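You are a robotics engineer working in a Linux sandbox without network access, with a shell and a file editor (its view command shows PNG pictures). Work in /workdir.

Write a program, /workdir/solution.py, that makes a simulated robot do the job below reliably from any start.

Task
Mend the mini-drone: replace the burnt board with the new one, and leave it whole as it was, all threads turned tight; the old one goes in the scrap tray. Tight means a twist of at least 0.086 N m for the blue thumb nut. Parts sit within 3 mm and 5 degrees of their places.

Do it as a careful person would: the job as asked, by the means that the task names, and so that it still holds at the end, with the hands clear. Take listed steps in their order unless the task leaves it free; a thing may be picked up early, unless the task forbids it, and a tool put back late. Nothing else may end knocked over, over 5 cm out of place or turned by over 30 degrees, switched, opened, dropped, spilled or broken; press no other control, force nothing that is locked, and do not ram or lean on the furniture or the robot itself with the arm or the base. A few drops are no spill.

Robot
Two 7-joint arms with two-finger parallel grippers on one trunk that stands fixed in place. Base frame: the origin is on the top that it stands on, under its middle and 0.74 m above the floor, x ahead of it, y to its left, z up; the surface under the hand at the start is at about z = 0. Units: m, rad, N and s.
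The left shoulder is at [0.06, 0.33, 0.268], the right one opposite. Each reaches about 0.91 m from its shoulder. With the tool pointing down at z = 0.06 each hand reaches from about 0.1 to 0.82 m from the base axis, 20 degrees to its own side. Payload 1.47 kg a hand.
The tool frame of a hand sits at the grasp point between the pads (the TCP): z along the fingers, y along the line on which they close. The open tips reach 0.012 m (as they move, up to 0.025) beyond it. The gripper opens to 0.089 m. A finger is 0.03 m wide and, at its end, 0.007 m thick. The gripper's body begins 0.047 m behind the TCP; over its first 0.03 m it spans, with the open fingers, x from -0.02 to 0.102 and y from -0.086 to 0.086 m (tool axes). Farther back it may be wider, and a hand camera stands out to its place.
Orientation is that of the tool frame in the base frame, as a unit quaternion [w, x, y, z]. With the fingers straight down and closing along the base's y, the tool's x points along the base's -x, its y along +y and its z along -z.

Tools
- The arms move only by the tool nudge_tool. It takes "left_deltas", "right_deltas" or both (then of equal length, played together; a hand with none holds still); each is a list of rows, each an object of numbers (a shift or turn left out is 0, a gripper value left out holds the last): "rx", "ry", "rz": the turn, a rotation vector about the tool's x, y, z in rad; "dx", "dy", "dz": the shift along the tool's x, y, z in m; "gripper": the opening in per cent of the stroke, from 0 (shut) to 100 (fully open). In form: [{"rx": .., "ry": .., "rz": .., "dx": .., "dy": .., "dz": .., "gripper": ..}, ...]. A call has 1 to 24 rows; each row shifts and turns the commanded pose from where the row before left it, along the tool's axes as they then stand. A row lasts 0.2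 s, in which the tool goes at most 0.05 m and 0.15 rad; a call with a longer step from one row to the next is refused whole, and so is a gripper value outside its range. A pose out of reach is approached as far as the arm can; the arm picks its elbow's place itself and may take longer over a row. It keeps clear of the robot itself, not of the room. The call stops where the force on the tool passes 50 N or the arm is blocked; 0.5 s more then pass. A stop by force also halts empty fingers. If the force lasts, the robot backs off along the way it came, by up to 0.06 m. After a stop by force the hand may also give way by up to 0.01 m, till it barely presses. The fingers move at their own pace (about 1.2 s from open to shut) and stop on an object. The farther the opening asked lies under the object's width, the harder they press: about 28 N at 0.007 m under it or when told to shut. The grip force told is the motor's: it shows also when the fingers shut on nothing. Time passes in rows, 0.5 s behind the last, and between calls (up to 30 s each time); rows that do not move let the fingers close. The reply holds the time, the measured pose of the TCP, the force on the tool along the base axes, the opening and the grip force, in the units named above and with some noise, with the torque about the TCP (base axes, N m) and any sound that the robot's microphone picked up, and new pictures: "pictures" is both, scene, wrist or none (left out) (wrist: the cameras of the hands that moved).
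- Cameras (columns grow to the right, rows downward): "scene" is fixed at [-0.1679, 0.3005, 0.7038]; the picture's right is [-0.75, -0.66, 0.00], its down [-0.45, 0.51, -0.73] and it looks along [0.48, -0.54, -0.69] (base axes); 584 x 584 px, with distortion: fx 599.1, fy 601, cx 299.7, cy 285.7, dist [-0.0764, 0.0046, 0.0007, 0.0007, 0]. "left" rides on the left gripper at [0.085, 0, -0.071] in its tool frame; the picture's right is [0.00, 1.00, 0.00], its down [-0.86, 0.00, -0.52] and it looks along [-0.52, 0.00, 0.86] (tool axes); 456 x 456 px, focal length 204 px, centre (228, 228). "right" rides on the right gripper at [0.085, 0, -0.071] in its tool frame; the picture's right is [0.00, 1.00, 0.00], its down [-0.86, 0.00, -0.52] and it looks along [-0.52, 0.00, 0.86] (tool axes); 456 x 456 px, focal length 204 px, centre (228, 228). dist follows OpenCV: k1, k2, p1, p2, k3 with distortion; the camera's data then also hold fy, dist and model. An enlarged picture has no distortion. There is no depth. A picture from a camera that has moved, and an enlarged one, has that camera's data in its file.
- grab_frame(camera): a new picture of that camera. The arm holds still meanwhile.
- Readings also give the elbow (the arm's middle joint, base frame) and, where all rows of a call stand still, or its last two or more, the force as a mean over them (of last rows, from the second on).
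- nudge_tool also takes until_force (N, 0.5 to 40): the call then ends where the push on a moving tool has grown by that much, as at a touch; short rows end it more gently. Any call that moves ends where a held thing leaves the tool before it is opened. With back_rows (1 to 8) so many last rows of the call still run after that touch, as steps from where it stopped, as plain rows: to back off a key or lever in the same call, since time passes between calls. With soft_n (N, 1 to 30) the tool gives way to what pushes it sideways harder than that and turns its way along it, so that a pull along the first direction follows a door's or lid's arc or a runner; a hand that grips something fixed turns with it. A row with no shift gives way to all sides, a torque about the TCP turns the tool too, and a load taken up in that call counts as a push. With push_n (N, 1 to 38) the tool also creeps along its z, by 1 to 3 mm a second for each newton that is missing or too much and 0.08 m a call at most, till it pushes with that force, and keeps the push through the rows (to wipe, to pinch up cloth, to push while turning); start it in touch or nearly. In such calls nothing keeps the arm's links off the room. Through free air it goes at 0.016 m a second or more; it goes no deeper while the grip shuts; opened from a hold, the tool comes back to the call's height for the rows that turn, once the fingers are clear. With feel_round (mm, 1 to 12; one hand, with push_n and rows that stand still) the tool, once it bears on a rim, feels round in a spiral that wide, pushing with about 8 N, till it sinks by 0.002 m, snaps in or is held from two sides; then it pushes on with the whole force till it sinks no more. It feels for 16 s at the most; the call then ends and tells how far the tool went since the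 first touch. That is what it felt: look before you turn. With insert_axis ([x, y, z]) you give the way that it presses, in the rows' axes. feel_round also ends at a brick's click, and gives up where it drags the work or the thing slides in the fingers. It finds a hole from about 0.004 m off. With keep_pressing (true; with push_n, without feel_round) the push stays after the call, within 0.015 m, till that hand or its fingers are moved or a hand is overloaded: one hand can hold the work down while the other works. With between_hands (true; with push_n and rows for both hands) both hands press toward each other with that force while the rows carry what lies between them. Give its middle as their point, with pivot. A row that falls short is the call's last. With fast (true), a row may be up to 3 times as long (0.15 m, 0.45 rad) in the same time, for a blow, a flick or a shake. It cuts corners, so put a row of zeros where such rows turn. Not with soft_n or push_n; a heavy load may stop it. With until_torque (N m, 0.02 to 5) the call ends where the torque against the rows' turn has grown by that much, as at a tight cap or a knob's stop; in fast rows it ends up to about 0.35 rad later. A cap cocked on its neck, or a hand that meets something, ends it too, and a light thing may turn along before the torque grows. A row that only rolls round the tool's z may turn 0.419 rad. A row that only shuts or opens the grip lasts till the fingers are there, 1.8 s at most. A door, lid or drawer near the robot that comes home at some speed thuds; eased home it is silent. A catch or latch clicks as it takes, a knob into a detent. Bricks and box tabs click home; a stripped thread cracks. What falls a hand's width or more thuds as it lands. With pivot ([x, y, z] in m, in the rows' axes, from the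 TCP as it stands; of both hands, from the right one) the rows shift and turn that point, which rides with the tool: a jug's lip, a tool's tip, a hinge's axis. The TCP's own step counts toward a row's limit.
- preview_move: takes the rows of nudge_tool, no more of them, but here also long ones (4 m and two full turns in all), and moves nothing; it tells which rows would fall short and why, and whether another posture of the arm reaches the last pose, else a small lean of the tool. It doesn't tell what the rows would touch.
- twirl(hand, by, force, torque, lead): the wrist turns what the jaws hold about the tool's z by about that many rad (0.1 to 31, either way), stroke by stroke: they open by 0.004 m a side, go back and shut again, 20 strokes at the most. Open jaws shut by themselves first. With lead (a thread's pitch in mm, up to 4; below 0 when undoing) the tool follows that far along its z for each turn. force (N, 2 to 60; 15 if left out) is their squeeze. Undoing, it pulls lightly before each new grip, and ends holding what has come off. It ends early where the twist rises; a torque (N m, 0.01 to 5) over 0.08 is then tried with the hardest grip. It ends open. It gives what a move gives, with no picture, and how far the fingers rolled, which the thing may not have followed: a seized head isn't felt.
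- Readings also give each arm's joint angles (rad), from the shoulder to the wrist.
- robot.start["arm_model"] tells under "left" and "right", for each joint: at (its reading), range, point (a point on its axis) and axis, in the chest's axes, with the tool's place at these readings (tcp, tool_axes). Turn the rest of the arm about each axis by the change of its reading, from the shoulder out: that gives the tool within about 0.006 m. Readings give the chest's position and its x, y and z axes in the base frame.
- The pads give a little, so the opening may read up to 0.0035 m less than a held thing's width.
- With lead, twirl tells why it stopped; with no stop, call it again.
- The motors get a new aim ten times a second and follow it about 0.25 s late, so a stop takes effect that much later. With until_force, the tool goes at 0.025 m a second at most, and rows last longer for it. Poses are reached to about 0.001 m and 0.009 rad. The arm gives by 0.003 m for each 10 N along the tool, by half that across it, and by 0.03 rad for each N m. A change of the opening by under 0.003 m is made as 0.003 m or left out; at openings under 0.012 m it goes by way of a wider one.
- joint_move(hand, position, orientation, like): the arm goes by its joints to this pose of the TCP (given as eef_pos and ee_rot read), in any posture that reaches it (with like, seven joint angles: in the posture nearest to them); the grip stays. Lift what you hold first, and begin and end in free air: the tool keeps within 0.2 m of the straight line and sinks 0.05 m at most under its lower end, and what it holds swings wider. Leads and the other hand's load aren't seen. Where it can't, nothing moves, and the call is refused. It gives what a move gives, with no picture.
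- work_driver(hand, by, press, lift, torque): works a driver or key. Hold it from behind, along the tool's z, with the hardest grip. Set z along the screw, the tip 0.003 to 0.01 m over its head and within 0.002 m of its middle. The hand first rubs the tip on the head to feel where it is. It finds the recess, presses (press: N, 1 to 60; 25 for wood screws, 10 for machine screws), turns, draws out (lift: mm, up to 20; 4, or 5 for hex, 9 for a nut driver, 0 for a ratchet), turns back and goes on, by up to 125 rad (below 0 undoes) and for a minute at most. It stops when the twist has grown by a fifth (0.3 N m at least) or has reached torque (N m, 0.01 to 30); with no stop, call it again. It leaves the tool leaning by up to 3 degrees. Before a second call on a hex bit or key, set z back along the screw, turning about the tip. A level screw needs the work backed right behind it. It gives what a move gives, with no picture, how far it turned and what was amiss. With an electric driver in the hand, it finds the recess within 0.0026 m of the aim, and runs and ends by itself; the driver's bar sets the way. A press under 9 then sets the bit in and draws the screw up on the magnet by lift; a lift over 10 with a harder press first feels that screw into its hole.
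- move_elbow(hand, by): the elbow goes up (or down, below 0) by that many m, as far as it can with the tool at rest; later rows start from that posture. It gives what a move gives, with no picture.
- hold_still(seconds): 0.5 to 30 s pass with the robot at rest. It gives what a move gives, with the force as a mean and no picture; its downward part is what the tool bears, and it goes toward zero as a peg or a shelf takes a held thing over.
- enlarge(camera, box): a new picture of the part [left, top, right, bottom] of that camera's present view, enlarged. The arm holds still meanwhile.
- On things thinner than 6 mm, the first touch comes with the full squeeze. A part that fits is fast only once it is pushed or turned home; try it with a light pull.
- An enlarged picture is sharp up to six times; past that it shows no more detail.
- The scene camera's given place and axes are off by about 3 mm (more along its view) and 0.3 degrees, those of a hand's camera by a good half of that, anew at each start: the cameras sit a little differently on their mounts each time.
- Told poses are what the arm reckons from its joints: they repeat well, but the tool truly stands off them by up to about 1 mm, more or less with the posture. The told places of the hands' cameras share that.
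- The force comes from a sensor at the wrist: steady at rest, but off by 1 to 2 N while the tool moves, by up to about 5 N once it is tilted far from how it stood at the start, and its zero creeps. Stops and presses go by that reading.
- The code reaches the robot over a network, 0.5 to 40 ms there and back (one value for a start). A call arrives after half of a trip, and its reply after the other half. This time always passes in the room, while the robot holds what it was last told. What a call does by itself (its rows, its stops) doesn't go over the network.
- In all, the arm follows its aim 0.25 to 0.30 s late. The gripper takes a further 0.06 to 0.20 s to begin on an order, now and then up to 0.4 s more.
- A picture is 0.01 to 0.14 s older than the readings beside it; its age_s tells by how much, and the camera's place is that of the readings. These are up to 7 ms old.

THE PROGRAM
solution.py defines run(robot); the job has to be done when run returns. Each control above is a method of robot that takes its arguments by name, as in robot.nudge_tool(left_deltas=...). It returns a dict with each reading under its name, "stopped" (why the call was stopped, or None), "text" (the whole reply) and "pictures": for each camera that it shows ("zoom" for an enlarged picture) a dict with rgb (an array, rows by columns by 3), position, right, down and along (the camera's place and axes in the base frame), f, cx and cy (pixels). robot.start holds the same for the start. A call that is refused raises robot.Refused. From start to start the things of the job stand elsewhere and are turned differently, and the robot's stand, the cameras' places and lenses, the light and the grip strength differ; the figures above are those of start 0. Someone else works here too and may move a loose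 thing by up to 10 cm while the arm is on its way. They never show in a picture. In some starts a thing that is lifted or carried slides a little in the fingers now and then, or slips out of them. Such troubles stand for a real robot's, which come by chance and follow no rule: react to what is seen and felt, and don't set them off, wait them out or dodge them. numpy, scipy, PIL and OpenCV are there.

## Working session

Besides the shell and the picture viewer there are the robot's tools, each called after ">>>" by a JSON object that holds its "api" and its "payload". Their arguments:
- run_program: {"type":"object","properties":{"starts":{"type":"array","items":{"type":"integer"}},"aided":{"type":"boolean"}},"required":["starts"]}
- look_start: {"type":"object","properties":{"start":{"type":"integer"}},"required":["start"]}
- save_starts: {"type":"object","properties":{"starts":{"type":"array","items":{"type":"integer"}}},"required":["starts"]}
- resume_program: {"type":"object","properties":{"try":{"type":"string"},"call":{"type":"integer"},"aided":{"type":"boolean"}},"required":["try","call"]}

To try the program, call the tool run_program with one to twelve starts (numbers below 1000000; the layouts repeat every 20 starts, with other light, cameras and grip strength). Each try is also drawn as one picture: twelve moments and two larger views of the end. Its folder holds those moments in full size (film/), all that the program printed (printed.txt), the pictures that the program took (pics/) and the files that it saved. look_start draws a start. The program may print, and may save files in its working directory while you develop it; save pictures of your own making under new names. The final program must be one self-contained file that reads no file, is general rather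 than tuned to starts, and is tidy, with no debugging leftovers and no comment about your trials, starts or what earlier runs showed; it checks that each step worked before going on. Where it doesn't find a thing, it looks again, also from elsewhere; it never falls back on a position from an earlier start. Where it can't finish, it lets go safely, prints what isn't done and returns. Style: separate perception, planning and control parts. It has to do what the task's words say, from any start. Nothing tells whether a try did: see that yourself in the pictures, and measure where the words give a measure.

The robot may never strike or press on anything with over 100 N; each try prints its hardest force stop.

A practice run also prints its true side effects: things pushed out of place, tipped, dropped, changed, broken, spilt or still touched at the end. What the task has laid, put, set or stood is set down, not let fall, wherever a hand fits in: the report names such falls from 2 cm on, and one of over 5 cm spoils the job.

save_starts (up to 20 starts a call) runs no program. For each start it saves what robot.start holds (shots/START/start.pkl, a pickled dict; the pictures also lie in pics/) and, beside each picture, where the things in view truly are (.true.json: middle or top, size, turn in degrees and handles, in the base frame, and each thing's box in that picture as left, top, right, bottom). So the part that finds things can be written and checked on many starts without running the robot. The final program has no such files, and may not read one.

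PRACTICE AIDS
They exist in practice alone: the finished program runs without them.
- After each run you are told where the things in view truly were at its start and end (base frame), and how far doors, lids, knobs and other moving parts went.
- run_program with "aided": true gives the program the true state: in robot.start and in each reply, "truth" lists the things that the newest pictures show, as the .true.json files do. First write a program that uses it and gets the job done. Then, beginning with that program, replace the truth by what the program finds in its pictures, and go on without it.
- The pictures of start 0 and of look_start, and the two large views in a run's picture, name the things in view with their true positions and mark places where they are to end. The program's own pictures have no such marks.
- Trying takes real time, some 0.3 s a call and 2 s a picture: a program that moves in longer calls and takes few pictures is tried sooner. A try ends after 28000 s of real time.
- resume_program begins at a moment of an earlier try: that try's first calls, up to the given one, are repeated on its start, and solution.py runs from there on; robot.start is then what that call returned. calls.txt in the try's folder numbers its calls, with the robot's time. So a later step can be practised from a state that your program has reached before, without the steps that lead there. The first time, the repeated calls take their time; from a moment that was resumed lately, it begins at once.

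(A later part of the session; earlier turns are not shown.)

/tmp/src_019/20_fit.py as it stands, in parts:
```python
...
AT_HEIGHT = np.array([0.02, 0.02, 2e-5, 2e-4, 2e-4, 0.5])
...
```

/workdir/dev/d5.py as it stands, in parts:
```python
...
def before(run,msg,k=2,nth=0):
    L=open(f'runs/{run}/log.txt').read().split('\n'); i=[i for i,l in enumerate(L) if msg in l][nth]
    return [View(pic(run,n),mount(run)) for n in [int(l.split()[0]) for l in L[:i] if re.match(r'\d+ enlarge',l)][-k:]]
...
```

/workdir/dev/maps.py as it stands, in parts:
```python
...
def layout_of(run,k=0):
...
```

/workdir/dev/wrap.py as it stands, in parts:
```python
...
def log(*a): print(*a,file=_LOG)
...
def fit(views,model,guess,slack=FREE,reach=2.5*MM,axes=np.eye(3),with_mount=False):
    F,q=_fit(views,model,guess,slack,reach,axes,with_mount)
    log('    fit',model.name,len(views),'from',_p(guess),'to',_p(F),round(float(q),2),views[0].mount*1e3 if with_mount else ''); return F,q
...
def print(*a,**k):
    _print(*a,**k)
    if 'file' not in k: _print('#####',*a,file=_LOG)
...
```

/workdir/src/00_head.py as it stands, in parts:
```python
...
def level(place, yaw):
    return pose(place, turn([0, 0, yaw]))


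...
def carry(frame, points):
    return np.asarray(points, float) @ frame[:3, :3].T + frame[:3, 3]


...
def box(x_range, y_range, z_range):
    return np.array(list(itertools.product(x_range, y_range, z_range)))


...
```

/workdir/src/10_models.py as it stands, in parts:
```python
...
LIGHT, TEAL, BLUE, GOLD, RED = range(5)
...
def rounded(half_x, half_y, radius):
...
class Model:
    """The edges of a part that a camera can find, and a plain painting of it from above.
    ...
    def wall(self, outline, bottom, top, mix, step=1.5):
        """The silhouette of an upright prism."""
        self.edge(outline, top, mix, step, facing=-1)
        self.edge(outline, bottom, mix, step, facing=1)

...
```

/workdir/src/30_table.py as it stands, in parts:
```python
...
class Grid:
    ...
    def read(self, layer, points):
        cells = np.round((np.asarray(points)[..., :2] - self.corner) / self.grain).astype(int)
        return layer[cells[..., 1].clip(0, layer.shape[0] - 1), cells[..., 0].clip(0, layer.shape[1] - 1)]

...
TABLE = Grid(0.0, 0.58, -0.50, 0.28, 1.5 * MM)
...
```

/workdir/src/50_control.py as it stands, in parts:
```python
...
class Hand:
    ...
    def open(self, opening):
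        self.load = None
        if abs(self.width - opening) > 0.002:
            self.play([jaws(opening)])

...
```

View /workdir/view/a.png

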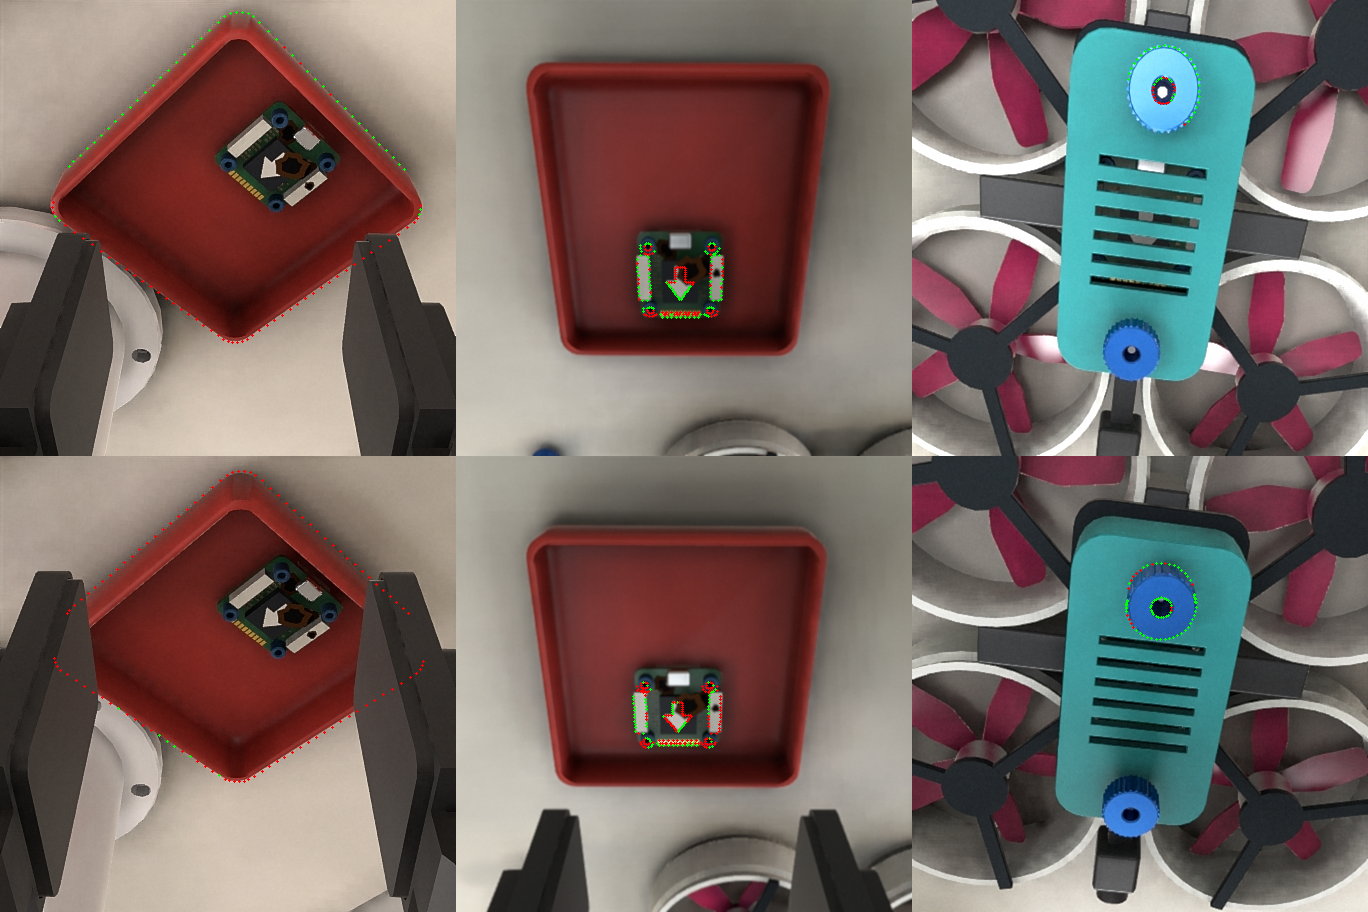

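```bash
cd /workdir && cat > dev/d6.py <<'EOF'
exec(open('dev/d5.py').read().split("if __name__")[0])
S=[]
for s in (4,5,6,7,8,11,12,13,15,19):
    run=f'020_start{s}'; l=[l for l in open(f'runs/{run}/log.txt') if 'fit tray 2' in l][0]; m=re.search(r'to \[(.*?)\] y(\S+)',l)
    S.append((before(run,'fit tray 2'),level(np.array(m.group(1).split(),float)*1e-3,np.radians(float(m.group(2))))))
for half,low,h,r in [(49.5,0,22,8),(49.2,0,22,8),(49.8,0,22,8),(50.1,0,22,8),(49.5,0,21,8),(49.8,0,21,8),(50.1,0,21,8),(50.1,2,20.5,8),(49.8,2,21,8),(50.4,2,20,8),(49.8,0,21,7)]:
    T=Model('tray',(100,100,22)); T.wall(rounded(half,half,r),low,h,RED,step=4)
    print(half,low,h,r,np.array([fit(v,T,F,AT_HEIGHT)[1] for v,F in S]))
EOF
python dev/d6.py; awk '/keep_pressing/{f=1} f' runs/020_start7/log.txt | grep -E '^[0-9]+ (nudge|twirl)' | sed -E "s/ w [0-9.]+//; s/E \[[^]]*\]//; s/t=[0-9.]+//; s/\{'until_torque': 0.09\}/S/; s/stopped in.*measured one/STOP/" | awk 'NR==1 || /S /' | head -12 | cut -c1-190; grep -m1 'joint' runs/020_start7/log.txt | cut -c1-10; grep 'joint' runs/020_start*/log.txt | grep -v 0.87 | sed -E "s/.*start([0-9]+).*'position': \[([-0-9.]{5})[0-9]*, ([-0-9.]{6})[0-9]*.*/\1 \2 \3;/" | tr '\n' ' '
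```

```text
49.5 0 22 8 [0.32 0.56 0.51 0.57 0.5  0.6  0.42 0.62 0.6  0.51]
49.2 0 22 8 [0.6  0.34 0.46 0.35 0.4  0.5  0.5  0.58 0.33 0.47]
49.8 0 22 8 [0.24 0.56 0.65 0.85 0.58 0.69 0.57 0.58 0.85 0.59]
50.1 0 22 8 [0.24 0.3  0.45 0.35 0.47 0.49 0.39 0.48 0.36 0.39]
49.5 0 21 8 [0.55 0.41 0.48 0.48 0.55 0.5  0.52 0.52 0.47 0.53]
49.8 0 21 8 [0.43 0.66 0.55 0.62 0.45 0.6  0.46 0.65 0.63 0.58]
50.1 0 21 8 [0.4  0.62 0.64 0.88 0.67 0.69 0.61 0.56 0.87 0.67]
50.1 2 20.5 8 [0.7  0.77 0.71 0.88 0.61 0.76 0.71 0.61 0.9  0.81]
49.8 2 21 8 [0.71 0.71 0.59 0.56 0.52 0.62 0.67 0.73 0.63 0.59]
50.4 2 20 8 [0.51 0.63 0.68 0.87 0.55 0.76 0.53 0.49 0.83 0.79]
49.8 0 21 7 [0.4  0.67 0.57 0.65 0.5  0.62 0.49 0.6  0.63 0.57]
357 nudge 0  {'push_n': 10, 'keep_pressing': True, 'insert_axis': [0.6051864057360395, -0.0, 0.7960837985490559]}  [0.2708, 0.0606, 0.1826] q7 -0.134  F [-0.43, 1.04, 0.82] T [-0.15, -0.08, 
367 nudge 14  S  [0.2412, -0.1054, 0.0833] q7 -1.836  F [-1.4, 1.9, 3.2] T [-0.07, -0.05, -0.02]  [0.3296, -0.202, 0.0567] [1.2, 1.9, 8.8]
371 nudge 14  S  [0.2409, -0.106, 0.0832] q7 -1.836  F [0.0, 1.9, 3.4] T [-0.13, 0.03, -0.03]  [0.3296, -0.2017, 0.0562] [2.0, 2.2, 9.7]
375 nudge 14  S  [0.2414, -0.106, 0.0827] q7 -1.838  F [0.0, 0.8, 3.9] T [-0.07, 0.02, -0.01]  [0.3293, -0.2018, 0.0559] [1.4, 1.6, 9.1]
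379 nudge 14  S  [0.2414, -0.106, 0.0821] q7 -1.833  F [-0.5, 1.6, 3.1] T [-0.1, -0.07, -0.02]  [0.3299, -0.2016, 0.0536] [1.6, 2.6, 9.4]
383 nudge 14  S  [0.2416, -0.1059, 0.0814] q7 -1.827  F [-0.2, 1.8, 3.6] T [-0.19, -0.01, -0.03]  [0.3295, -0.2014, 0.0475] [1.4, 3.3, 8.8]
387 nudge 24  S  [0.2407, -0.1056, 0.0808] q7 -1.621  F [-2.1, 3.8, 3.9] T [-0.24, -0.03, 0.0]  [0.3298, -0.2038, 0.0465] [1.5, -2.8, 9.0]
388 nudge 1  S  [0.2406, -0.1058, 0.0808] q7 -1.829 F [-2.2, 3.7, 3.5] T [-0.26, -0.01, 0.0]  [0.3298, -0.2038, 0.0465] [1.4, -2.6, 9.0]
392 nudge 24  S  [0.2406, -0.1057, 0.0796] q7 -1.62  F [0.1, 2.2, 1.8] T [-0.18, -0.01, 0.0]  [0.3296, -0.2039, 0.0465] [1.2, -2.2, 9.1]
393 nudge 1  S  [0.2405, -0.1057, 0.0796] q7 -1.826 F [-0.8, 1.3, 0.9] T [-0.19, -0.08, -0.02]  [0.3295, -0.2038, 0.0465] [1.1, -2.0, 9.1]
397 nudge 24  S  [0.239, -0.1043, 0.0798] q7 1.496  F [-0.1, 1.1, 1.2] T [-0.18, -0.03, -0.06] STOP [0.3294, -0.2038, 0.0465] [1.2, -1.4, 9.4]
436 nudge 7  S  [0.2979, -0.1229, 0.0845] q7 0.97 F [-2.4, 3.9, 5.0] T [-0.15, -0.01, 0.0]  [0.3174, -0.2105, 0.0576] [0.4, 1.6, 9.4]
4 joint 0 
runs/020_start11/log.txt:33 preview 24 fall short: row 18, 19, 20, 21, 22, 23, 24 (row 18: joint 7 at its end (1 is at the shoulder); short by 0.0 m and 0.14 rad; another posture of the arm runs/020_start11/log.txt:93 preview 24 fall short: row 18, 19, 20, 21, 22, 23, 24 (row 18: joint 7 at its end (1 is at the shoulder); short by 0.0 m and 0.279 rad; another posture of the ar 11 0.330 -0.205; runs/020_start11/log.txt:340 nudge 0  {'until_force': 8} t=523.4 [0.2716, 0.0538, 0.1826] q7 -0.119 E [-0.0131, 0.34, 0.5561] w 0.0259 F [0.2, -0.4, -0.5] T [0.07, 0.04, 0.0] right joints allow a turn about the tool's z of: [2.269, -3.665] [0.33, -0.2061, 0.0832] [-0.4, -1.3, -0.5] runs/020_start11/log.txt:341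 nudge 0  {'until_force': 3} t=527.9 [0.2715, 0.0538, 0.1826] q7 -0.119 E [-0.0131, 0.34, 0.5561] w 0.0259 F [0.2, -0.5, -0.6] T [0.09, 0.05, 0.01] right joints allow a turn about the tool's z of: [2.443, -3.665] | stopped in row 20 (right hand): the force on the tool changed by as much as was asked; the commanded pose now lies on the row's line, as far along as the tool got [0.3307, -0.2066, 0.0578] [-0.3, -1.4, -0.1] runs/020_start11/log.txt:342 nudge 0  {'push_n': 10, 'keep_pressing': True, 'insert_axis': [0.6051864057360395, -0.0, 0.7960837985490559]} t=529.6 [0.2715, 0.0538, 0.1827] q7 -0.119 E [-0.0131, 0.34, 0.5561] w 0.0259 F [0.23, -0.35, -0.59] T [0.08, 0.05, 0.0] right joints allow a turn about the tool's z of: [2.443, -3.491] [0.3306, -0.2065, 0.0574] [-2.3, -1.0, 11.5] runs/020_start11/log.txt:484 nudge 0   t=788.6 [0.2707, 0.0534, 0.1826] q7 2.286 E [0.009, 0.3578, 0.5601] w 0.0256 F [-0.3, -0.6, -0.3] T [0.11, -0.03, 0.0] right joints allow a turn about the tool's z of: [2.269, -5.411] [0.3299, -0.2064, 0.1743] [-0.3, -1.4, -1.8] runs/020_start12/log.txt:33 preview 24 fall short: row 18, 19, 20, 21, 22, 23, 24 (row 18: joint 7 at its end (1 is at the shoulder); short by 0.0 m and 0.07 rad; another posture of the arm runs/020_start12/log.txt:95 preview 24 fall short: row 18, 19, 20, 21, 22, 23, 24 (row 18: joint 7 at its end (1 is at the shoulder); short by 0.0 m and 0.192 rad; another posture of the ar 12 0.315 -0.051; runs/020_start12/log.txt:332 nudge 0  {'until_force': 8} t=531.9 [0.2312, 0.0493, 0.1829] q7 -0.099 E [-0.019, 0.3659, 0.5531] w 0.026 F [-0.2, -0.6, 0.5] T [0.09, -0.03, 0.0] right joints allow a turn about the tool's z of: [3.142, -4.014] [0.3163, -0.0518, 0.0827] [1.1, 0.7, -0.1] runs/020_start12/log.txt:333 nudge 0  {'until_force': 3} t=536.3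 [0.2312, 0.0493, 0.1829] q7 -0.099 E [-0.019, 0.3659, 0.5531] w 0.026 F [0.0, -0.5, 0.6] T [0.08, 0.0, 0.0] right joints allow a turn about the tool's z of: [3.142, -4.014] | stopped in row 19 (right hand): the force on the tool changed by as much as was asked; the commanded pose now lies on the row's line, as far along as the tool got [0.3163, -0.0518, 0.0581] [0.9, 0.5, 1.5] runs/020_start12/log.txt:334 nudge 0  {'push_n': 10, 'keep_pressing': True, 'insert_axis': [0.6051864057360395, -0.0, 0.7960837985490559]} t=538.1 [0.2312, 0.0493, 0.1829] q7 -0.099 E [-0.019, 0.3659, 0.5531] w 0.026 F [-0.08, -0.59, 0.51] T [0.09, -0.04, 0.0] right joints allow a turn about the tool's z of: [3.142, -4.014] [0.3163, -0.0517, 0.0579] [-1.2, -1.3, 9.3] runs/020_start12/log.txt:393 nudge 0   t=656.1 [0.2307, 0.0498, 0.1831] q7 2.15 E [-0.013, 0.3731, 0.5539] w 0.0336 F [0.0, -0.7, 0.3] T [0.11, 0.0, -0.01] right joints allow a turn about the tool's z of: [2.967, -3.316] [0.316, -0.0519, 0.1735] [0.8, 0.4, 0.2] 12 0.315 -0.050; runs/020_start12/log.txt:403 nudge 0  {'until_force': 8} t=674.8 [0.2296, 0.0502, 0.1826] q7 2.316 E [-0.0222, 0.369, 0.5521] w 0.0336 F [-0.2, -0.8, -0.2] T [0.12, -0.03, 0.0] right joints allow a turn about the tool's z of: [3.142, -4.014] [0.3156, -0.0507, 0.083] [0.4, -0.1, -0.1] runs/020_start12/log.txt:404 nudge 0  {'until_force': 3} t=679.1 [0.2296, 0.0502, 0.1826] q7 2.316 E [-0.0222, 0.369, 0.5521] w 0.0336 F [-0.1, -0.7, -0.1] T [0.1, -0.02, 0.0] right joints allow a turn about the tool's z of: [3.142, -4.014] | stopped in row 19 (right hand): the force on the tool changed by as much as was asked; the commanded pose now lies on the row's line, as far along as the tool got [0.316, -0.0509, 0.0582] [0.8, 0.4, 0.8] runs/020_start12/log.txt:405 nudge 0  {'push_n':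 10, 'keep_pressing': True, 'insert_axis': [0.6051864057360395, -0.0, 0.7960837985490559]} t=680.9 [0.2296, 0.0502, 0.1826] q7 2.316 E [-0.0222, 0.369, 0.5521] w 0.0336 F [-0.17, -0.79, -0.03] T [0.13, -0.04, 0.0] right joints allow a turn about the tool's z of: [3.142, -4.014] [0.316, -0.0508, 0.058] [-1.4, -1.7, 9.2] runs/020_start12/log.txt:415 nudge 0   t=686.6 [0.2296, 0.0502, 0.1826] q7 2.323 E [-0.0222, 0.369, 0.5521] w 0.0416 F [-0.2, -0.9, 0.0] T [0.13, -0.02, 0.0] right joints allow a turn about the tool's z of: [2.967, -3.316] [0.3158, -0.0514, 0.1747] [1.0, 0.3, 0.1] runs/020_start13/log.txt:33 preview 24 fall short: row 17, 18, 19, 20, 21, 22, 23, 24 (row 17: joint 7 at its end (1 is at the shoulder); short by 0.0 m and 0.175 rad; another posture of th runs/020_start13/log.txt:94 preview 24 fall short: row 17, 18, 19, 20, 21, 22, 23, 24 (row 17: joint 7 at its end (1 is at the shoulder); short by 0.0 m and 0.279 rad; another posture of th 13 0.265 -0.195; runs/020_start13/log.txt:342 nudge 0  {'until_force': 8} t=539.1 [0.1922, 0.0467, 0.1836] q7 -0.173 E [-0.048, 0.3768, 0.5409] w 0.0256 F [-0.2, 0.3, 0.3] T [-0.07, -0.05, 0.01] right joints allow a turn about the tool's z of: [2.443, -5.061] [0.2651, -0.1963, 0.083] [-0.6, 1.1, 0.3] runs/020_start13/log.txt:343 nudge 0  {'until_force': 3} t=543.3 [0.1923, 0.0467, 0.1836] q7 -0.173 E [-0.048, 0.3768, 0.5409] w 0.0256 F [-0.1, 0.3, 0.1] T [-0.06, -0.02, 0.01] right joints allow a turn about the tool's z of: [2.443, -3.665] | stopped in row 19 (right hand): the force on the tool changed by as much as was asked; the commanded pose now lies on the row's line, as far along as the tool got [0.2657, -0.1962, 0.0585] [-0.4, 0.5, 0.6] runs/020_start13/log.txt:344 nudge 0  {'push_n': 10, 'keep_pressing': True, 'insert_axis':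 [0.6051864057360395, -0.0, 0.7960837985490559]} t=545.1 [0.1922, 0.0467, 0.1836] q7 -0.173 E [-0.048, 0.3768, 0.5409] w 0.0256 F [-0.12, 0.15, 0.24] T [-0.02, -0.02, 0.01] right joints allow a turn about the tool's z of: [2.443, -3.665] [0.266, -0.1961, 0.0582] [-2.6, -0.7, 10.5] runs/020_start13/log.txt:351 preview 24 fall short: row 18, 19, 20, 21, 22, 23, 24 (row 18: joint 7 at its end (1 is at the shoulder); short by 0.0 m and 0.209 rad; another posture of the ar runs/020_start13/log.txt:422 preview 24 fall short: row 15, 16, 17, 18, 19, 20, 21, 22, 23, 24 (row 15: joint 7 at its end (1 is at the shoulder); short by 0.0 m and 0.279 rad; another postu runs/020_start13/log.txt:508 nudge 0   t=824.5 [0.1923, 0.0468, 0.1828] q7 -1.089 E [-0.06, 0.3701, 0.5379] w 0.026 F [-0.2, 0.6, -0.2] T [-0.1, -0.01, 0.01] right joints allow a turn about the tool's z of: [2.793, -5.411] [0.2647, -0.1961, 0.1746] [-0.5, 1.2, 0.1] runs/020_start14/log.txt:33 preview 24 fall short: row 18, 19, 20, 21, 22, 23, 24 (row 18: joint 7 at its end (1 is at the shoulder); short by 0.0 m and 0.052 rad; another posture of the ar runs/020_start14/log.txt:93 preview 24 fall short: row 18, 19, 20, 21, 22, 23, 24 (row 18: joint 7 at its end (1 is at the shoulder); short by 0.002 m and 0.192 rad; another posture of the  runs/020_start15/log.txt:33 preview 24 fall short: row 16, 17, 18, 19, 20, 21, 22, 23, 24 (row 16: joint 7 at its end (1 is at the shoulder); short by 0.0 m and 0.175 rad; another posture o runs/020_start15/log.txt:93 preview 24 fall short: row 16, 17, 18, 19, 20, 21, 22, 23, 24 (row 16: joint 7 at its end (1 is at the shoulder); short by 0.0 m and 0.279 rad; another posture o 15 0.283 -0.237; runs/020_start15/log.txt:328 nudge 0  {'until_force': 8} t=509.5 [0.2116, 0.0118, 0.1829] q7 0.049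 E [0.0359, 0.3731, 0.5618] w 0.0257 F [-0.5, -0.1, 0.3] T [0.01, -0.08, 0.0] right joints allow a turn about the tool's z of: [2.443, -3.665] [0.2828, -0.2368, 0.0834] [0.4, -0.1, 0.1] runs/020_start15/log.txt:329 nudge 0  {'until_force': 3} t=513.6 [0.2116, 0.0118, 0.1829] q7 0.049 E [0.0359, 0.3731, 0.5618] w 0.0257 F [-0.5, -0.1, 0.3] T [0.0, -0.08, 0.0] right joints allow a turn about the tool's z of: [2.618, -3.491] | stopped in row 18 (right hand): the force on the tool changed by as much as was asked; the commanded pose now lies on the row's line, as far along as the tool got [0.2839, -0.2374, 0.0606] [0.7, -0.5, 0.6] runs/020_start15/log.txt:330 nudge 0  {'push_n': 10, 'keep_pressing': True, 'insert_axis': [0.6051864057360395, -0.0, 0.7960837985490559]} t=515.3 [0.2116, 0.0118, 0.1829] q7 0.049 E [0.0359, 0.3731, 0.5618] w 0.0257 F [-0.47, -0.07, 0.33] T [0.01, -0.09, 0.0] right joints allow a turn about the tool's z of: [2.618, -3.491] [0.285, -0.2379, 0.0586] [0.5, -2.4, 9.3] runs/020_start15/log.txt:387 preview 24 fall short: row 14, 15, 16, 17, 18, 19, 20, 21, 22, 23, 24 (row 14: joint 7 at its end (1 is at the shoulder); short by 0.0 m and 0.105 rad; another p runs/020_start15/log.txt:473 nudge 0   t=787.3 [0.2101, 0.0124, 0.1825] q7 -0.981 E [-0.0108, 0.3488, 0.5561] w 0.026 F [-0.5, 0.2, 0.3] T [-0.03, -0.09, 0.01] right joints allow a turn about the tool's z of: [2.443, -5.236] [0.2825, -0.2372, 0.173] [0.4, 0.1, -0.7] runs/020_start19/log.txt:33 preview 24 fall short: row 18, 19, 20, 21, 22, 23, 24 (row 18: joint 7 at its end (1 is at the shoulder); short by 0.0 m and 0.175 rad; another posture of the ar runs/020_start19/log.txt:93 preview 24 fall short: row 17, 18, 19, 20, 21, 22, 23, 24 (row 17: joint 7 at its end (1 is at the shoulder); short by 0.0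 m and 0.07 rad; another posture of the 19 0.376 -0.214; runs/020_start19/log.txt:327 nudge 0  {'until_force': 8} t=506.0 [0.3266, 0.0435, 0.1828] q7 0.113 E [0.0691, 0.3489, 0.5651] w 0.026 F [0.2, 0.0, -0.9] T [0.01, 0.03, 0.01] right joints allow a turn about the tool's z of: [2.269, -3.84] [0.376, -0.2141, 0.0832] [-0.8, -0.7, 0.1] runs/020_start19/log.txt:328 nudge 0  {'until_force': 3} t=510.4 [0.3266, 0.0435, 0.1828] q7 0.113 E [0.0691, 0.3489, 0.5651] w 0.026 F [0.3, -0.1, -1.1] T [0.02, 0.05, 0.0] right joints allow a turn about the tool's z of: [2.269, -3.665] | stopped in row 19 (right hand): the force on the tool changed by as much as was asked; the commanded pose now lies on the row's line, as far along as the tool got [0.3762, -0.2145, 0.0582] [-1.0, -0.8, 0.7] runs/020_start19/log.txt:329 nudge 0  {'push_n': 10, 'keep_pressing': True, 'insert_axis': [0.6051864057360395, -0.0, 0.7960837985490559]} t=512.8 [0.3266, 0.0435, 0.1828] q7 0.113 E [0.0691, 0.3489, 0.5651] w 0.026 F [0.22, -0.15, -1.03] T [0.03, 0.06, 0.0] right joints allow a turn about the tool's z of: [2.269, -3.665] [0.3778, -0.2144, 0.0579] [-1.1, 0.8, 8.8] runs/020_start19/log.txt:336 preview 24 fall short: row 15, 16, 17, 18, 19, 20, 21, 22, 23, 24 (row 15: joint 7 at its end (1 is at the shoulder); short by 0.001 m and 0.244 rad; another pos runs/020_start19/log.txt:506 nudge 0   t=823.5 [0.3257, 0.0435, 0.1823] q7 2.395 E [0.074, 0.355, 0.564] w 0.0256 F [0.0, 0.1, -0.7] T [-0.02, 0.0, 0.01] right joints allow a turn about the tool's z of: [2.094, -5.585] [0.3753, -0.2148, 0.1737] [-0.8, -0.5, 0.3] runs/020_start4/log.txt:34 preview 24 fall short: row 19, 20, 21, 22, 23, 24 (row 19: joint 7 at its end (1 is at the shoulder); short by 0.0 m and 0.087 rad; another posture of the arm re runs/020_start4/log.txt:95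 preview 24 fall short: row 16, 17, 18, 19, 20, 21, 22, 23, 24 (row 16: joint 7 at its end (1 is at the shoulder); short by 0.0 m and 0.279 rad; another posture o runs/020_start5/log.txt:33 preview 24 fall short: row 15, 16, 17, 18, 19, 20, 21, 22, 23, 24 (row 15: joint 7 at its end (1 is at the shoulder); short by 0.001 m and 0.087 rad; another pos runs/020_start5/log.txt:93 preview 24 fall short: row 18, 19, 20, 21, 22, 23, 24 (row 18: joint 7 at its end (1 is at the shoulder); short by 0.0 m and 0.14 rad; another posture of the arm 5 0.277 -0.246; runs/020_start5/log.txt:336 nudge 0  {'until_force': 8} t=516.1 [0.2121, 0.0098, 0.1829] q7 -0.127 E [-0.011, 0.347, 0.5569] w 0.0259 F [-0.4, -0.2, -0.3] T [0.02, -0.07, 0.0] right joints allow a turn about the tool's z of: [2.618, -3.665] [0.2781, -0.2463, 0.0829] [-0.9, -0.2, 0.7] runs/020_start5/log.txt:337 nudge 0  {'until_force': 3} t=520.4 [0.2121, 0.0098, 0.1829] q7 -0.127 E [-0.011, 0.347, 0.5569] w 0.0259 F [-0.5, -0.2, -0.4] T [0.02, -0.08, 0.0] right joints allow a turn about the tool's z of: [2.618, -3.491] | stopped in row 19 (right hand): the force on the tool changed by as much as was asked; the commanded pose now lies on the row's line, as far along as the tool got [0.2781, -0.2463, 0.0582] [-0.7, -0.2, 0.7] runs/020_start5/log.txt:338 nudge 0  {'push_n': 10, 'keep_pressing': True, 'insert_axis': [0.6051864057360395, -0.0, 0.7960837985490559]} t=522.2 [0.2121, 0.0098, 0.1829] q7 -0.127 E [-0.011, 0.347, 0.5569] w 0.0259 F [-0.47, -0.18, -0.36] T [0.01, -0.09, 0.0] right joints allow a turn about the tool's z of: [2.618, -3.491] [0.2784, -0.2463, 0.058] [-3.5, 1.0, 10.9] runs/020_start5/log.txt:395 preview 24 fall short: row 14, 15, 16, 17, 18, 19, 20, 21, 22, 23, 24 (row 14: joint 7 at its end (1 is at the shoulder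); short by 0.0 m and 0.209 rad; another p runs/020_start5/log.txt:485 nudge 0   t=796.1 [0.2109, 0.0099, 0.1825] q7 -0.965 E [0.0241, 0.3651, 0.561] w 0.0257 F [0.5, 0.0, -0.5] T [-0.01, 0.05, -0.01] right joints allow a turn about the tool's z of: [2.967, -5.236] [0.2771, -0.247, 0.1752] [-1.3, -0.1, 0.1] runs/020_start6/log.txt:33 preview 24 fall short: row 16, 17, 18, 19, 20, 21, 22, 23, 24 (row 16: joint 7 at its end (1 is at the shoulder); short by 0.0 m and 0.227 rad; another posture o runs/020_start6/log.txt:93 preview 24 fall short: row 18, 19, 20, 21, 22, 23, 24 (row 18: joint 7 at its end (1 is at the shoulder); short by 0.0 m and 0.052 rad; another posture of the ar 6 0.299 -0.184; runs/020_start6/log.txt:428 nudge 0  {'until_force': 8} t=633.4 [0.235, 0.0701, 0.1822] q7 -0.147 E [-0.0451, 0.369, 0.5441] w 0.026 F [-0.1, 0.3, -0.1] T [-0.08, -0.01, -0.01] right joints allow a turn about the tool's z of: [2.443, -3.84] [0.2996, -0.1843, 0.0828] [-0.6, 0.6, 0.1] runs/020_start6/log.txt:429 nudge 0  {'until_force': 3} t=637.5 [0.235, 0.0701, 0.1822] q7 -0.147 E [-0.0451, 0.369, 0.5441] w 0.026 F [-0.1, 0.2, 0.0] T [-0.06, -0.02, -0.01] right joints allow a turn about the tool's z of: [2.443, -3.665] | stopped in row 17 (right hand): the force on the tool changed by as much as was asked; the commanded pose now lies on the row's line, as far along as the tool got [0.3002, -0.1845, 0.0609] [-0.9, 0.3, 0.7] runs/020_start6/log.txt:430 nudge 0  {'push_n': 10, 'keep_pressing': True, 'insert_axis': [0.6051864057360395, -0.0, 0.7960837985490559]} t=639.2 [0.235, 0.0701, 0.1822] q7 -0.147 E [-0.0451, 0.369, 0.5441] w 0.026 F [-0.17, 0.29, -0.07] T [-0.07, -0.01, -0.02] right joints allow a turn about the tool's z of: [2.443, -3.665] [0.3005, -0.1845, 0.0605] [-1.4, 0.9,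 9.7] runs/020_start6/log.txt:576 nudge 0   t=906.7 [0.2349, 0.0701, 0.1826] q7 2.033 E [-0.063, 0.3501, 0.5381] w 0.0255 F [0.0, 0.6, -0.5] T [-0.1, -0.02, -0.03] right joints allow a turn about the tool's z of: [2.269, -5.411] [0.2994, -0.185, 0.1738] [0.1, 0.9, -0.3] runs/020_start7/log.txt:33 preview 24 fall short: row 18, 19, 20, 21, 22, 23, 24 (row 18: joint 7 at its end (1 is at the shoulder); short by 0.0 m and 0.209 rad; another posture of the ar runs/020_start7/log.txt:93 preview 24 fall short: row 17, 18, 19, 20, 21, 22, 23, 24 (row 17: joint 7 at its end (1 is at the shoulder); short by 0.0 m and 0.087 rad; another posture of th 7 0.326 -0.202; runs/020_start7/log.txt:355 nudge 0  {'until_force': 8} t=549.0 [0.2708, 0.0606, 0.1826] q7 -0.134 E [-0.0222, 0.34, 0.5541] w 0.0258 F [-0.4, 1.1, 0.9] T [-0.16, -0.07, -0.01] right joints allow a turn about the tool's z of: [2.269, -3.665] [0.3259, -0.2024, 0.0832] [-0.2, 0.0, -1.3] runs/020_start7/log.txt:356 nudge 0  {'until_force': 3} t=553.3 [0.2708, 0.0606, 0.1826] q7 -0.134 E [-0.0222, 0.34, 0.5541] w 0.0258 F [-0.4, 1.0, 0.9] T [-0.14, -0.07, -0.01] right joints allow a turn about the tool's z of: [2.443, -3.665] | stopped in row 19 (right hand): the force on the tool changed by as much as was asked; the commanded pose now lies on the row's line, as far along as the tool got [0.3265, -0.2025, 0.0583] [0.1, -0.2, -1.0] runs/020_start7/log.txt:357 nudge 0  {'push_n': 10, 'keep_pressing': True, 'insert_axis': [0.6051864057360395, -0.0, 0.7960837985490559]} t=555.5 [0.2708, 0.0606, 0.1826] q7 -0.134 E [-0.0222, 0.34, 0.5541] w 0.0258 F [-0.43, 1.04, 0.82] T [-0.15, -0.08, -0.02] right joints allow a turn about the tool's z of: [2.443, -3.491] [0.3282, -0.2019, 0.0573] [0.1, 1.6, 7.6] runs/020_start7/log.txt:413 nudge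 0   t=674.4 [0.2708, 0.0604, 0.1833] q7 2.314 E [-0.0441, 0.317, 0.547] w 0.0337 F [-0.3, 1.5, 0.3] T [-0.22, -0.05, -0.01] right joints allow a turn about the tool's z of: [2.269, -5.411] [0.3264, -0.203, 0.1624] [-0.1, 0.1, -1.1] 7 0.313 -0.210; runs/020_start7/log.txt:423 nudge 0  {'until_force': 8} t=693.2 [0.2678, 0.0578, 0.1825] q7 1.806 E [-0.029, 0.3331, 0.5522] w 0.0337 F [-0.2, 1.5, 0.6] T [-0.23, -0.04, 0.0] right joints allow a turn about the tool's z of: [2.443, -3.665] [0.3142, -0.2106, 0.0828] [-0.2, 0.0, -1.3] runs/020_start7/log.txt:424 nudge 0  {'until_force': 3} t=697.4 [0.2678, 0.0578, 0.1825] q7 1.806 E [-0.029, 0.3331, 0.5522] w 0.0337 F [-0.2, 1.5, 0.6] T [-0.22, -0.04, -0.01] right joints allow a turn about the tool's z of: [2.443, -3.665] | stopped in row 19 (right hand): the force on the tool changed by as much as was asked; the commanded pose now lies on the row's line, as far along as the tool got [0.3143, -0.2106, 0.0582] [-0.3, 0.0, -1.1] runs/020_start7/log.txt:425 nudge 0  {'push_n': 10, 'keep_pressing': True, 'insert_axis': [0.6051864057360395, -0.0, 0.7960837985490559]} t=699.7 [0.2678, 0.0578, 0.1825] q7 1.806 E [-0.029, 0.3331, 0.5522] w 0.0337 F [-0.17, 1.46, 0.62] T [-0.21, -0.03, 0.0] right joints allow a turn about the tool's z of: [2.443, -3.491] [0.3168, -0.2106, 0.0579] [0.5, 1.6, 8.4] runs/020_start7/log.txt:519 nudge 0   t=855.9 [0.267, 0.0572, 0.183] q7 2.285 E [0.0058, 0.3631, 0.5591] w 0.0258 F [-0.5, 1.2, 0.4] T [-0.2, -0.09, 0.0] right joints allow a turn about the tool's z of: [2.269, -5.411] [0.3138, -0.2109, 0.1721] [-0.2, -0.1, -1.4] runs/020_start8/log.txt:33 preview 24 fall short: row 18, 19, 20, 21, 22, 23, 24 (row 18: joint 7 at its end (1 is at the shoulder); short by 0.0 m and 0.105 rad; another posture of the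 ar runs/020_start8/log.txt:93 preview 24 fall short: row 18, 19, 20, 21, 22, 23, 24 (row 18: joint 7 at its end (1 is at the shoulder); short by 0.0 m and 0.244 rad; another posture of the ar 8 0.350 -0.211; runs/020_start8/log.txt:348 nudge 0  {'until_force': 8} t=535.3 [0.2894, 0.045, 0.1825] q7 0.206 E [0.0739, 0.3861, 0.56] w 0.0256 F [0.5, 0.4, 0.0] T [-0.06, 0.09, 0.01] right joints allow a turn about the tool's z of: [2.269, -3.665] [0.3507, -0.2122, 0.0831] [0.2, 0.2, 0.3] runs/020_start8/log.txt:349 nudge 0  {'until_force': 3} t=539.4 [0.2894, 0.0449, 0.1825] q7 0.206 E [0.0739, 0.3861, 0.56] w 0.0256 F [0.5, 0.4, -0.1] T [-0.05, 0.08, 0.0] right joints allow a turn about the tool's z of: [2.443, -3.665] | stopped in row 18 (right hand): the force on the tool changed by as much as was asked; the commanded pose now lies on the row's line, as far along as the tool got [0.351, -0.212, 0.0609] [-0.4, 0.1, 0.9] runs/020_start8/log.txt:350 nudge 0  {'push_n': 10, 'keep_pressing': True, 'insert_axis': [0.6051864057360395, -0.0, 0.7960837985490559]} t=541.1 [0.2894, 0.045, 0.1825] q7 0.206 E [0.0739, 0.3861, 0.56] w 0.0256 F [0.46, 0.35, -0.11] T [-0.06, 0.09, 0.01] right joints allow a turn about the tool's z of: [2.443, -3.665] [0.3513, -0.2118, 0.0606] [-1.6, 0.2, 9.7] runs/020_start8/log.txt:492 nudge 0   t=809.5 [0.2893, 0.045, 0.1824] q7 2.433 E [0.05, 0.3651, 0.5629] w 0.0259 F [0.8, 0.2, -0.2] T [-0.04, 0.14, 0.02] right joints allow a turn about the tool's z of: [2.269, -4.014] [0.3507, -0.2123, 0.1742] [0.5, 0.3, -0.1] runs/020_start8/log.txt:493 joint 0  {'hand': 'right', 'position': [0.36, -0.36, 0.58]} t=814.3 [0.2893, 0.045, 0.1825] q7 2.433 E [0.05, 0.3651, 0.5629] w 0.0259 F [0.7, 0.3, -0.1] T [-0.05, 0.13, 0.01]  runs/020_start9/log.txt:33 preview 24 fall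 short: row 17, 18, 19, 20, 21, 22, 23, 24 (row 17: joint 7 at its end (1 is at the shoulder); short by 0.0 m and 0.279 rad; another posture of th runs/020_start9/log.txt:94 preview 24 fall short: row 16, 17, 18, 19, 20, 21, 22, 23, 24 (row 16: joint 7 at its end (1 is at the shoulder); short by 0.0 m and 0.157 rad; another posture o 
```

```bash
cd /workdir && ls shots | tr '\n' ' '; cat > dev/d7.py <<'EOF'
exec(open('dev/maps.py').read().split("if __name__")[0])
for s in range(20):
    run=next(r for r in (f'020_start{s}',f'019_start{s}') if os.path.exists(f'runs/{r}'))
    T=json.load(open(glob.glob(f'shots/{s}/**/*scene*.true.json',recursive=True)[0])); T=T if isinstance(T,list) else next(v for v in T.values() if isinstance(v,list))
    t=[t for t in T if 'leaflet' in t['name']][0]
    if s==0: print(t)
    vs,D,lay=layout_of(run); F=level([*t['centre'][:2],0],np.radians(t['yaw']+90)); w,dp,h=t['size']
    out=[]
    for z in (0.03,0.06,0.1,0.14):
        x=-dp/2+dp*z/h; p=carry(F,box([x],np.linspace(-w/2,w/2,40),[z])); ok=(p[:,1]>-0.45)
        m=(TABLE.read(lay.bulk,p)-z)[ok]; out.append((np.percentile(m,[0,15,50])*1e3).round().astype(int).tolist())
    print(s,out)
EOF
python dev/d7.py 2>&1 | cut -c1-200
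```

```text
0 1 10 11 12 13 14 15 16 17 18 19 2 3 4 5 6 7 8 9 {'name': 'mini-drone leaflet', 'centre': [0.525, -0.149, 0.133], 'size': [0.42, 0.193, 0.265], 'yaw': -94.0, 'tilt': 0, 'foot_top_z': [0.0, 0.265], 'box': [2, 81, 297, 363]}
0 [[-30, 63, 67], [-60, 60, 64], [-100, 59, 63], [-140, -140, 58]]
1 [[50, 59, 61], [47, 58, 59], [-100, 56, 58], [-140, 55, 55]]
2 [[55, 63, 69], [53, 60, 66], [52, 59, 65], [49, 56, 62]]
3 [[38, 69, 71], [23, 68, 70], [-13, 67, 69], [-29, 66, 68]]
4 [[51, 65, 67], [51, 64, 65], [46, 61, 63], [43, 60, 60]]
5 [[-30, 62, 69], [-60, 61, 66], [-11, 47, 56], [-55, 7, 16]]
6 [[61, 69, 71], [57, 68, 69], [54, 67, 67], [-140, -140, 64]]
7 [[55, 59, 61], [49, 57, 59], [46, 57, 59], [23, 36, 56]]
8 [[59, 60, 61], [57, 59, 60], [56, 56, 58], [53, 55, 56]]
9 [[42, 65, 69], [33, 64, 66], [26, 63, 65], [14, 60, 64]]
10 [[-30, 65, 65], [-60, 62, 64], [-17, 61, 61], [-140, -140, 58]]
11 [[57, 65, 67], [55, 64, 64], [52, 61, 63], [49, 60, 60]]
12 [[51, 63, 65], [57, 62, 66], [50, 61, 63], [-140, -140, 62]]
13 [[53, 63, 65], [51, 62, 62], [48, 59, 61], [45, 58, 58]]
14 [[-30, 65, 67], [-60, 62, 64], [-100, 63, 65], [-140, 60, 62]]
15 [[55, 63, 65], [53, 60, 62], [40, 48, 50], [0, 8, 10]]
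16 [[61, 65, 67], [60, 64, 66], [57, 61, 63], [55, 60, 61]]
17 [[61, 63, 65], [58, 62, 64], [57, 59, 61], [31, 39, 49]]
18 [[57, 63, 65], [57, 62, 64], [54, 59, 61], [53, 58, 60]]
19 [[61, 65, 67], [58, 62, 64], [57, 61, 63], [55, 58, 60]]
```

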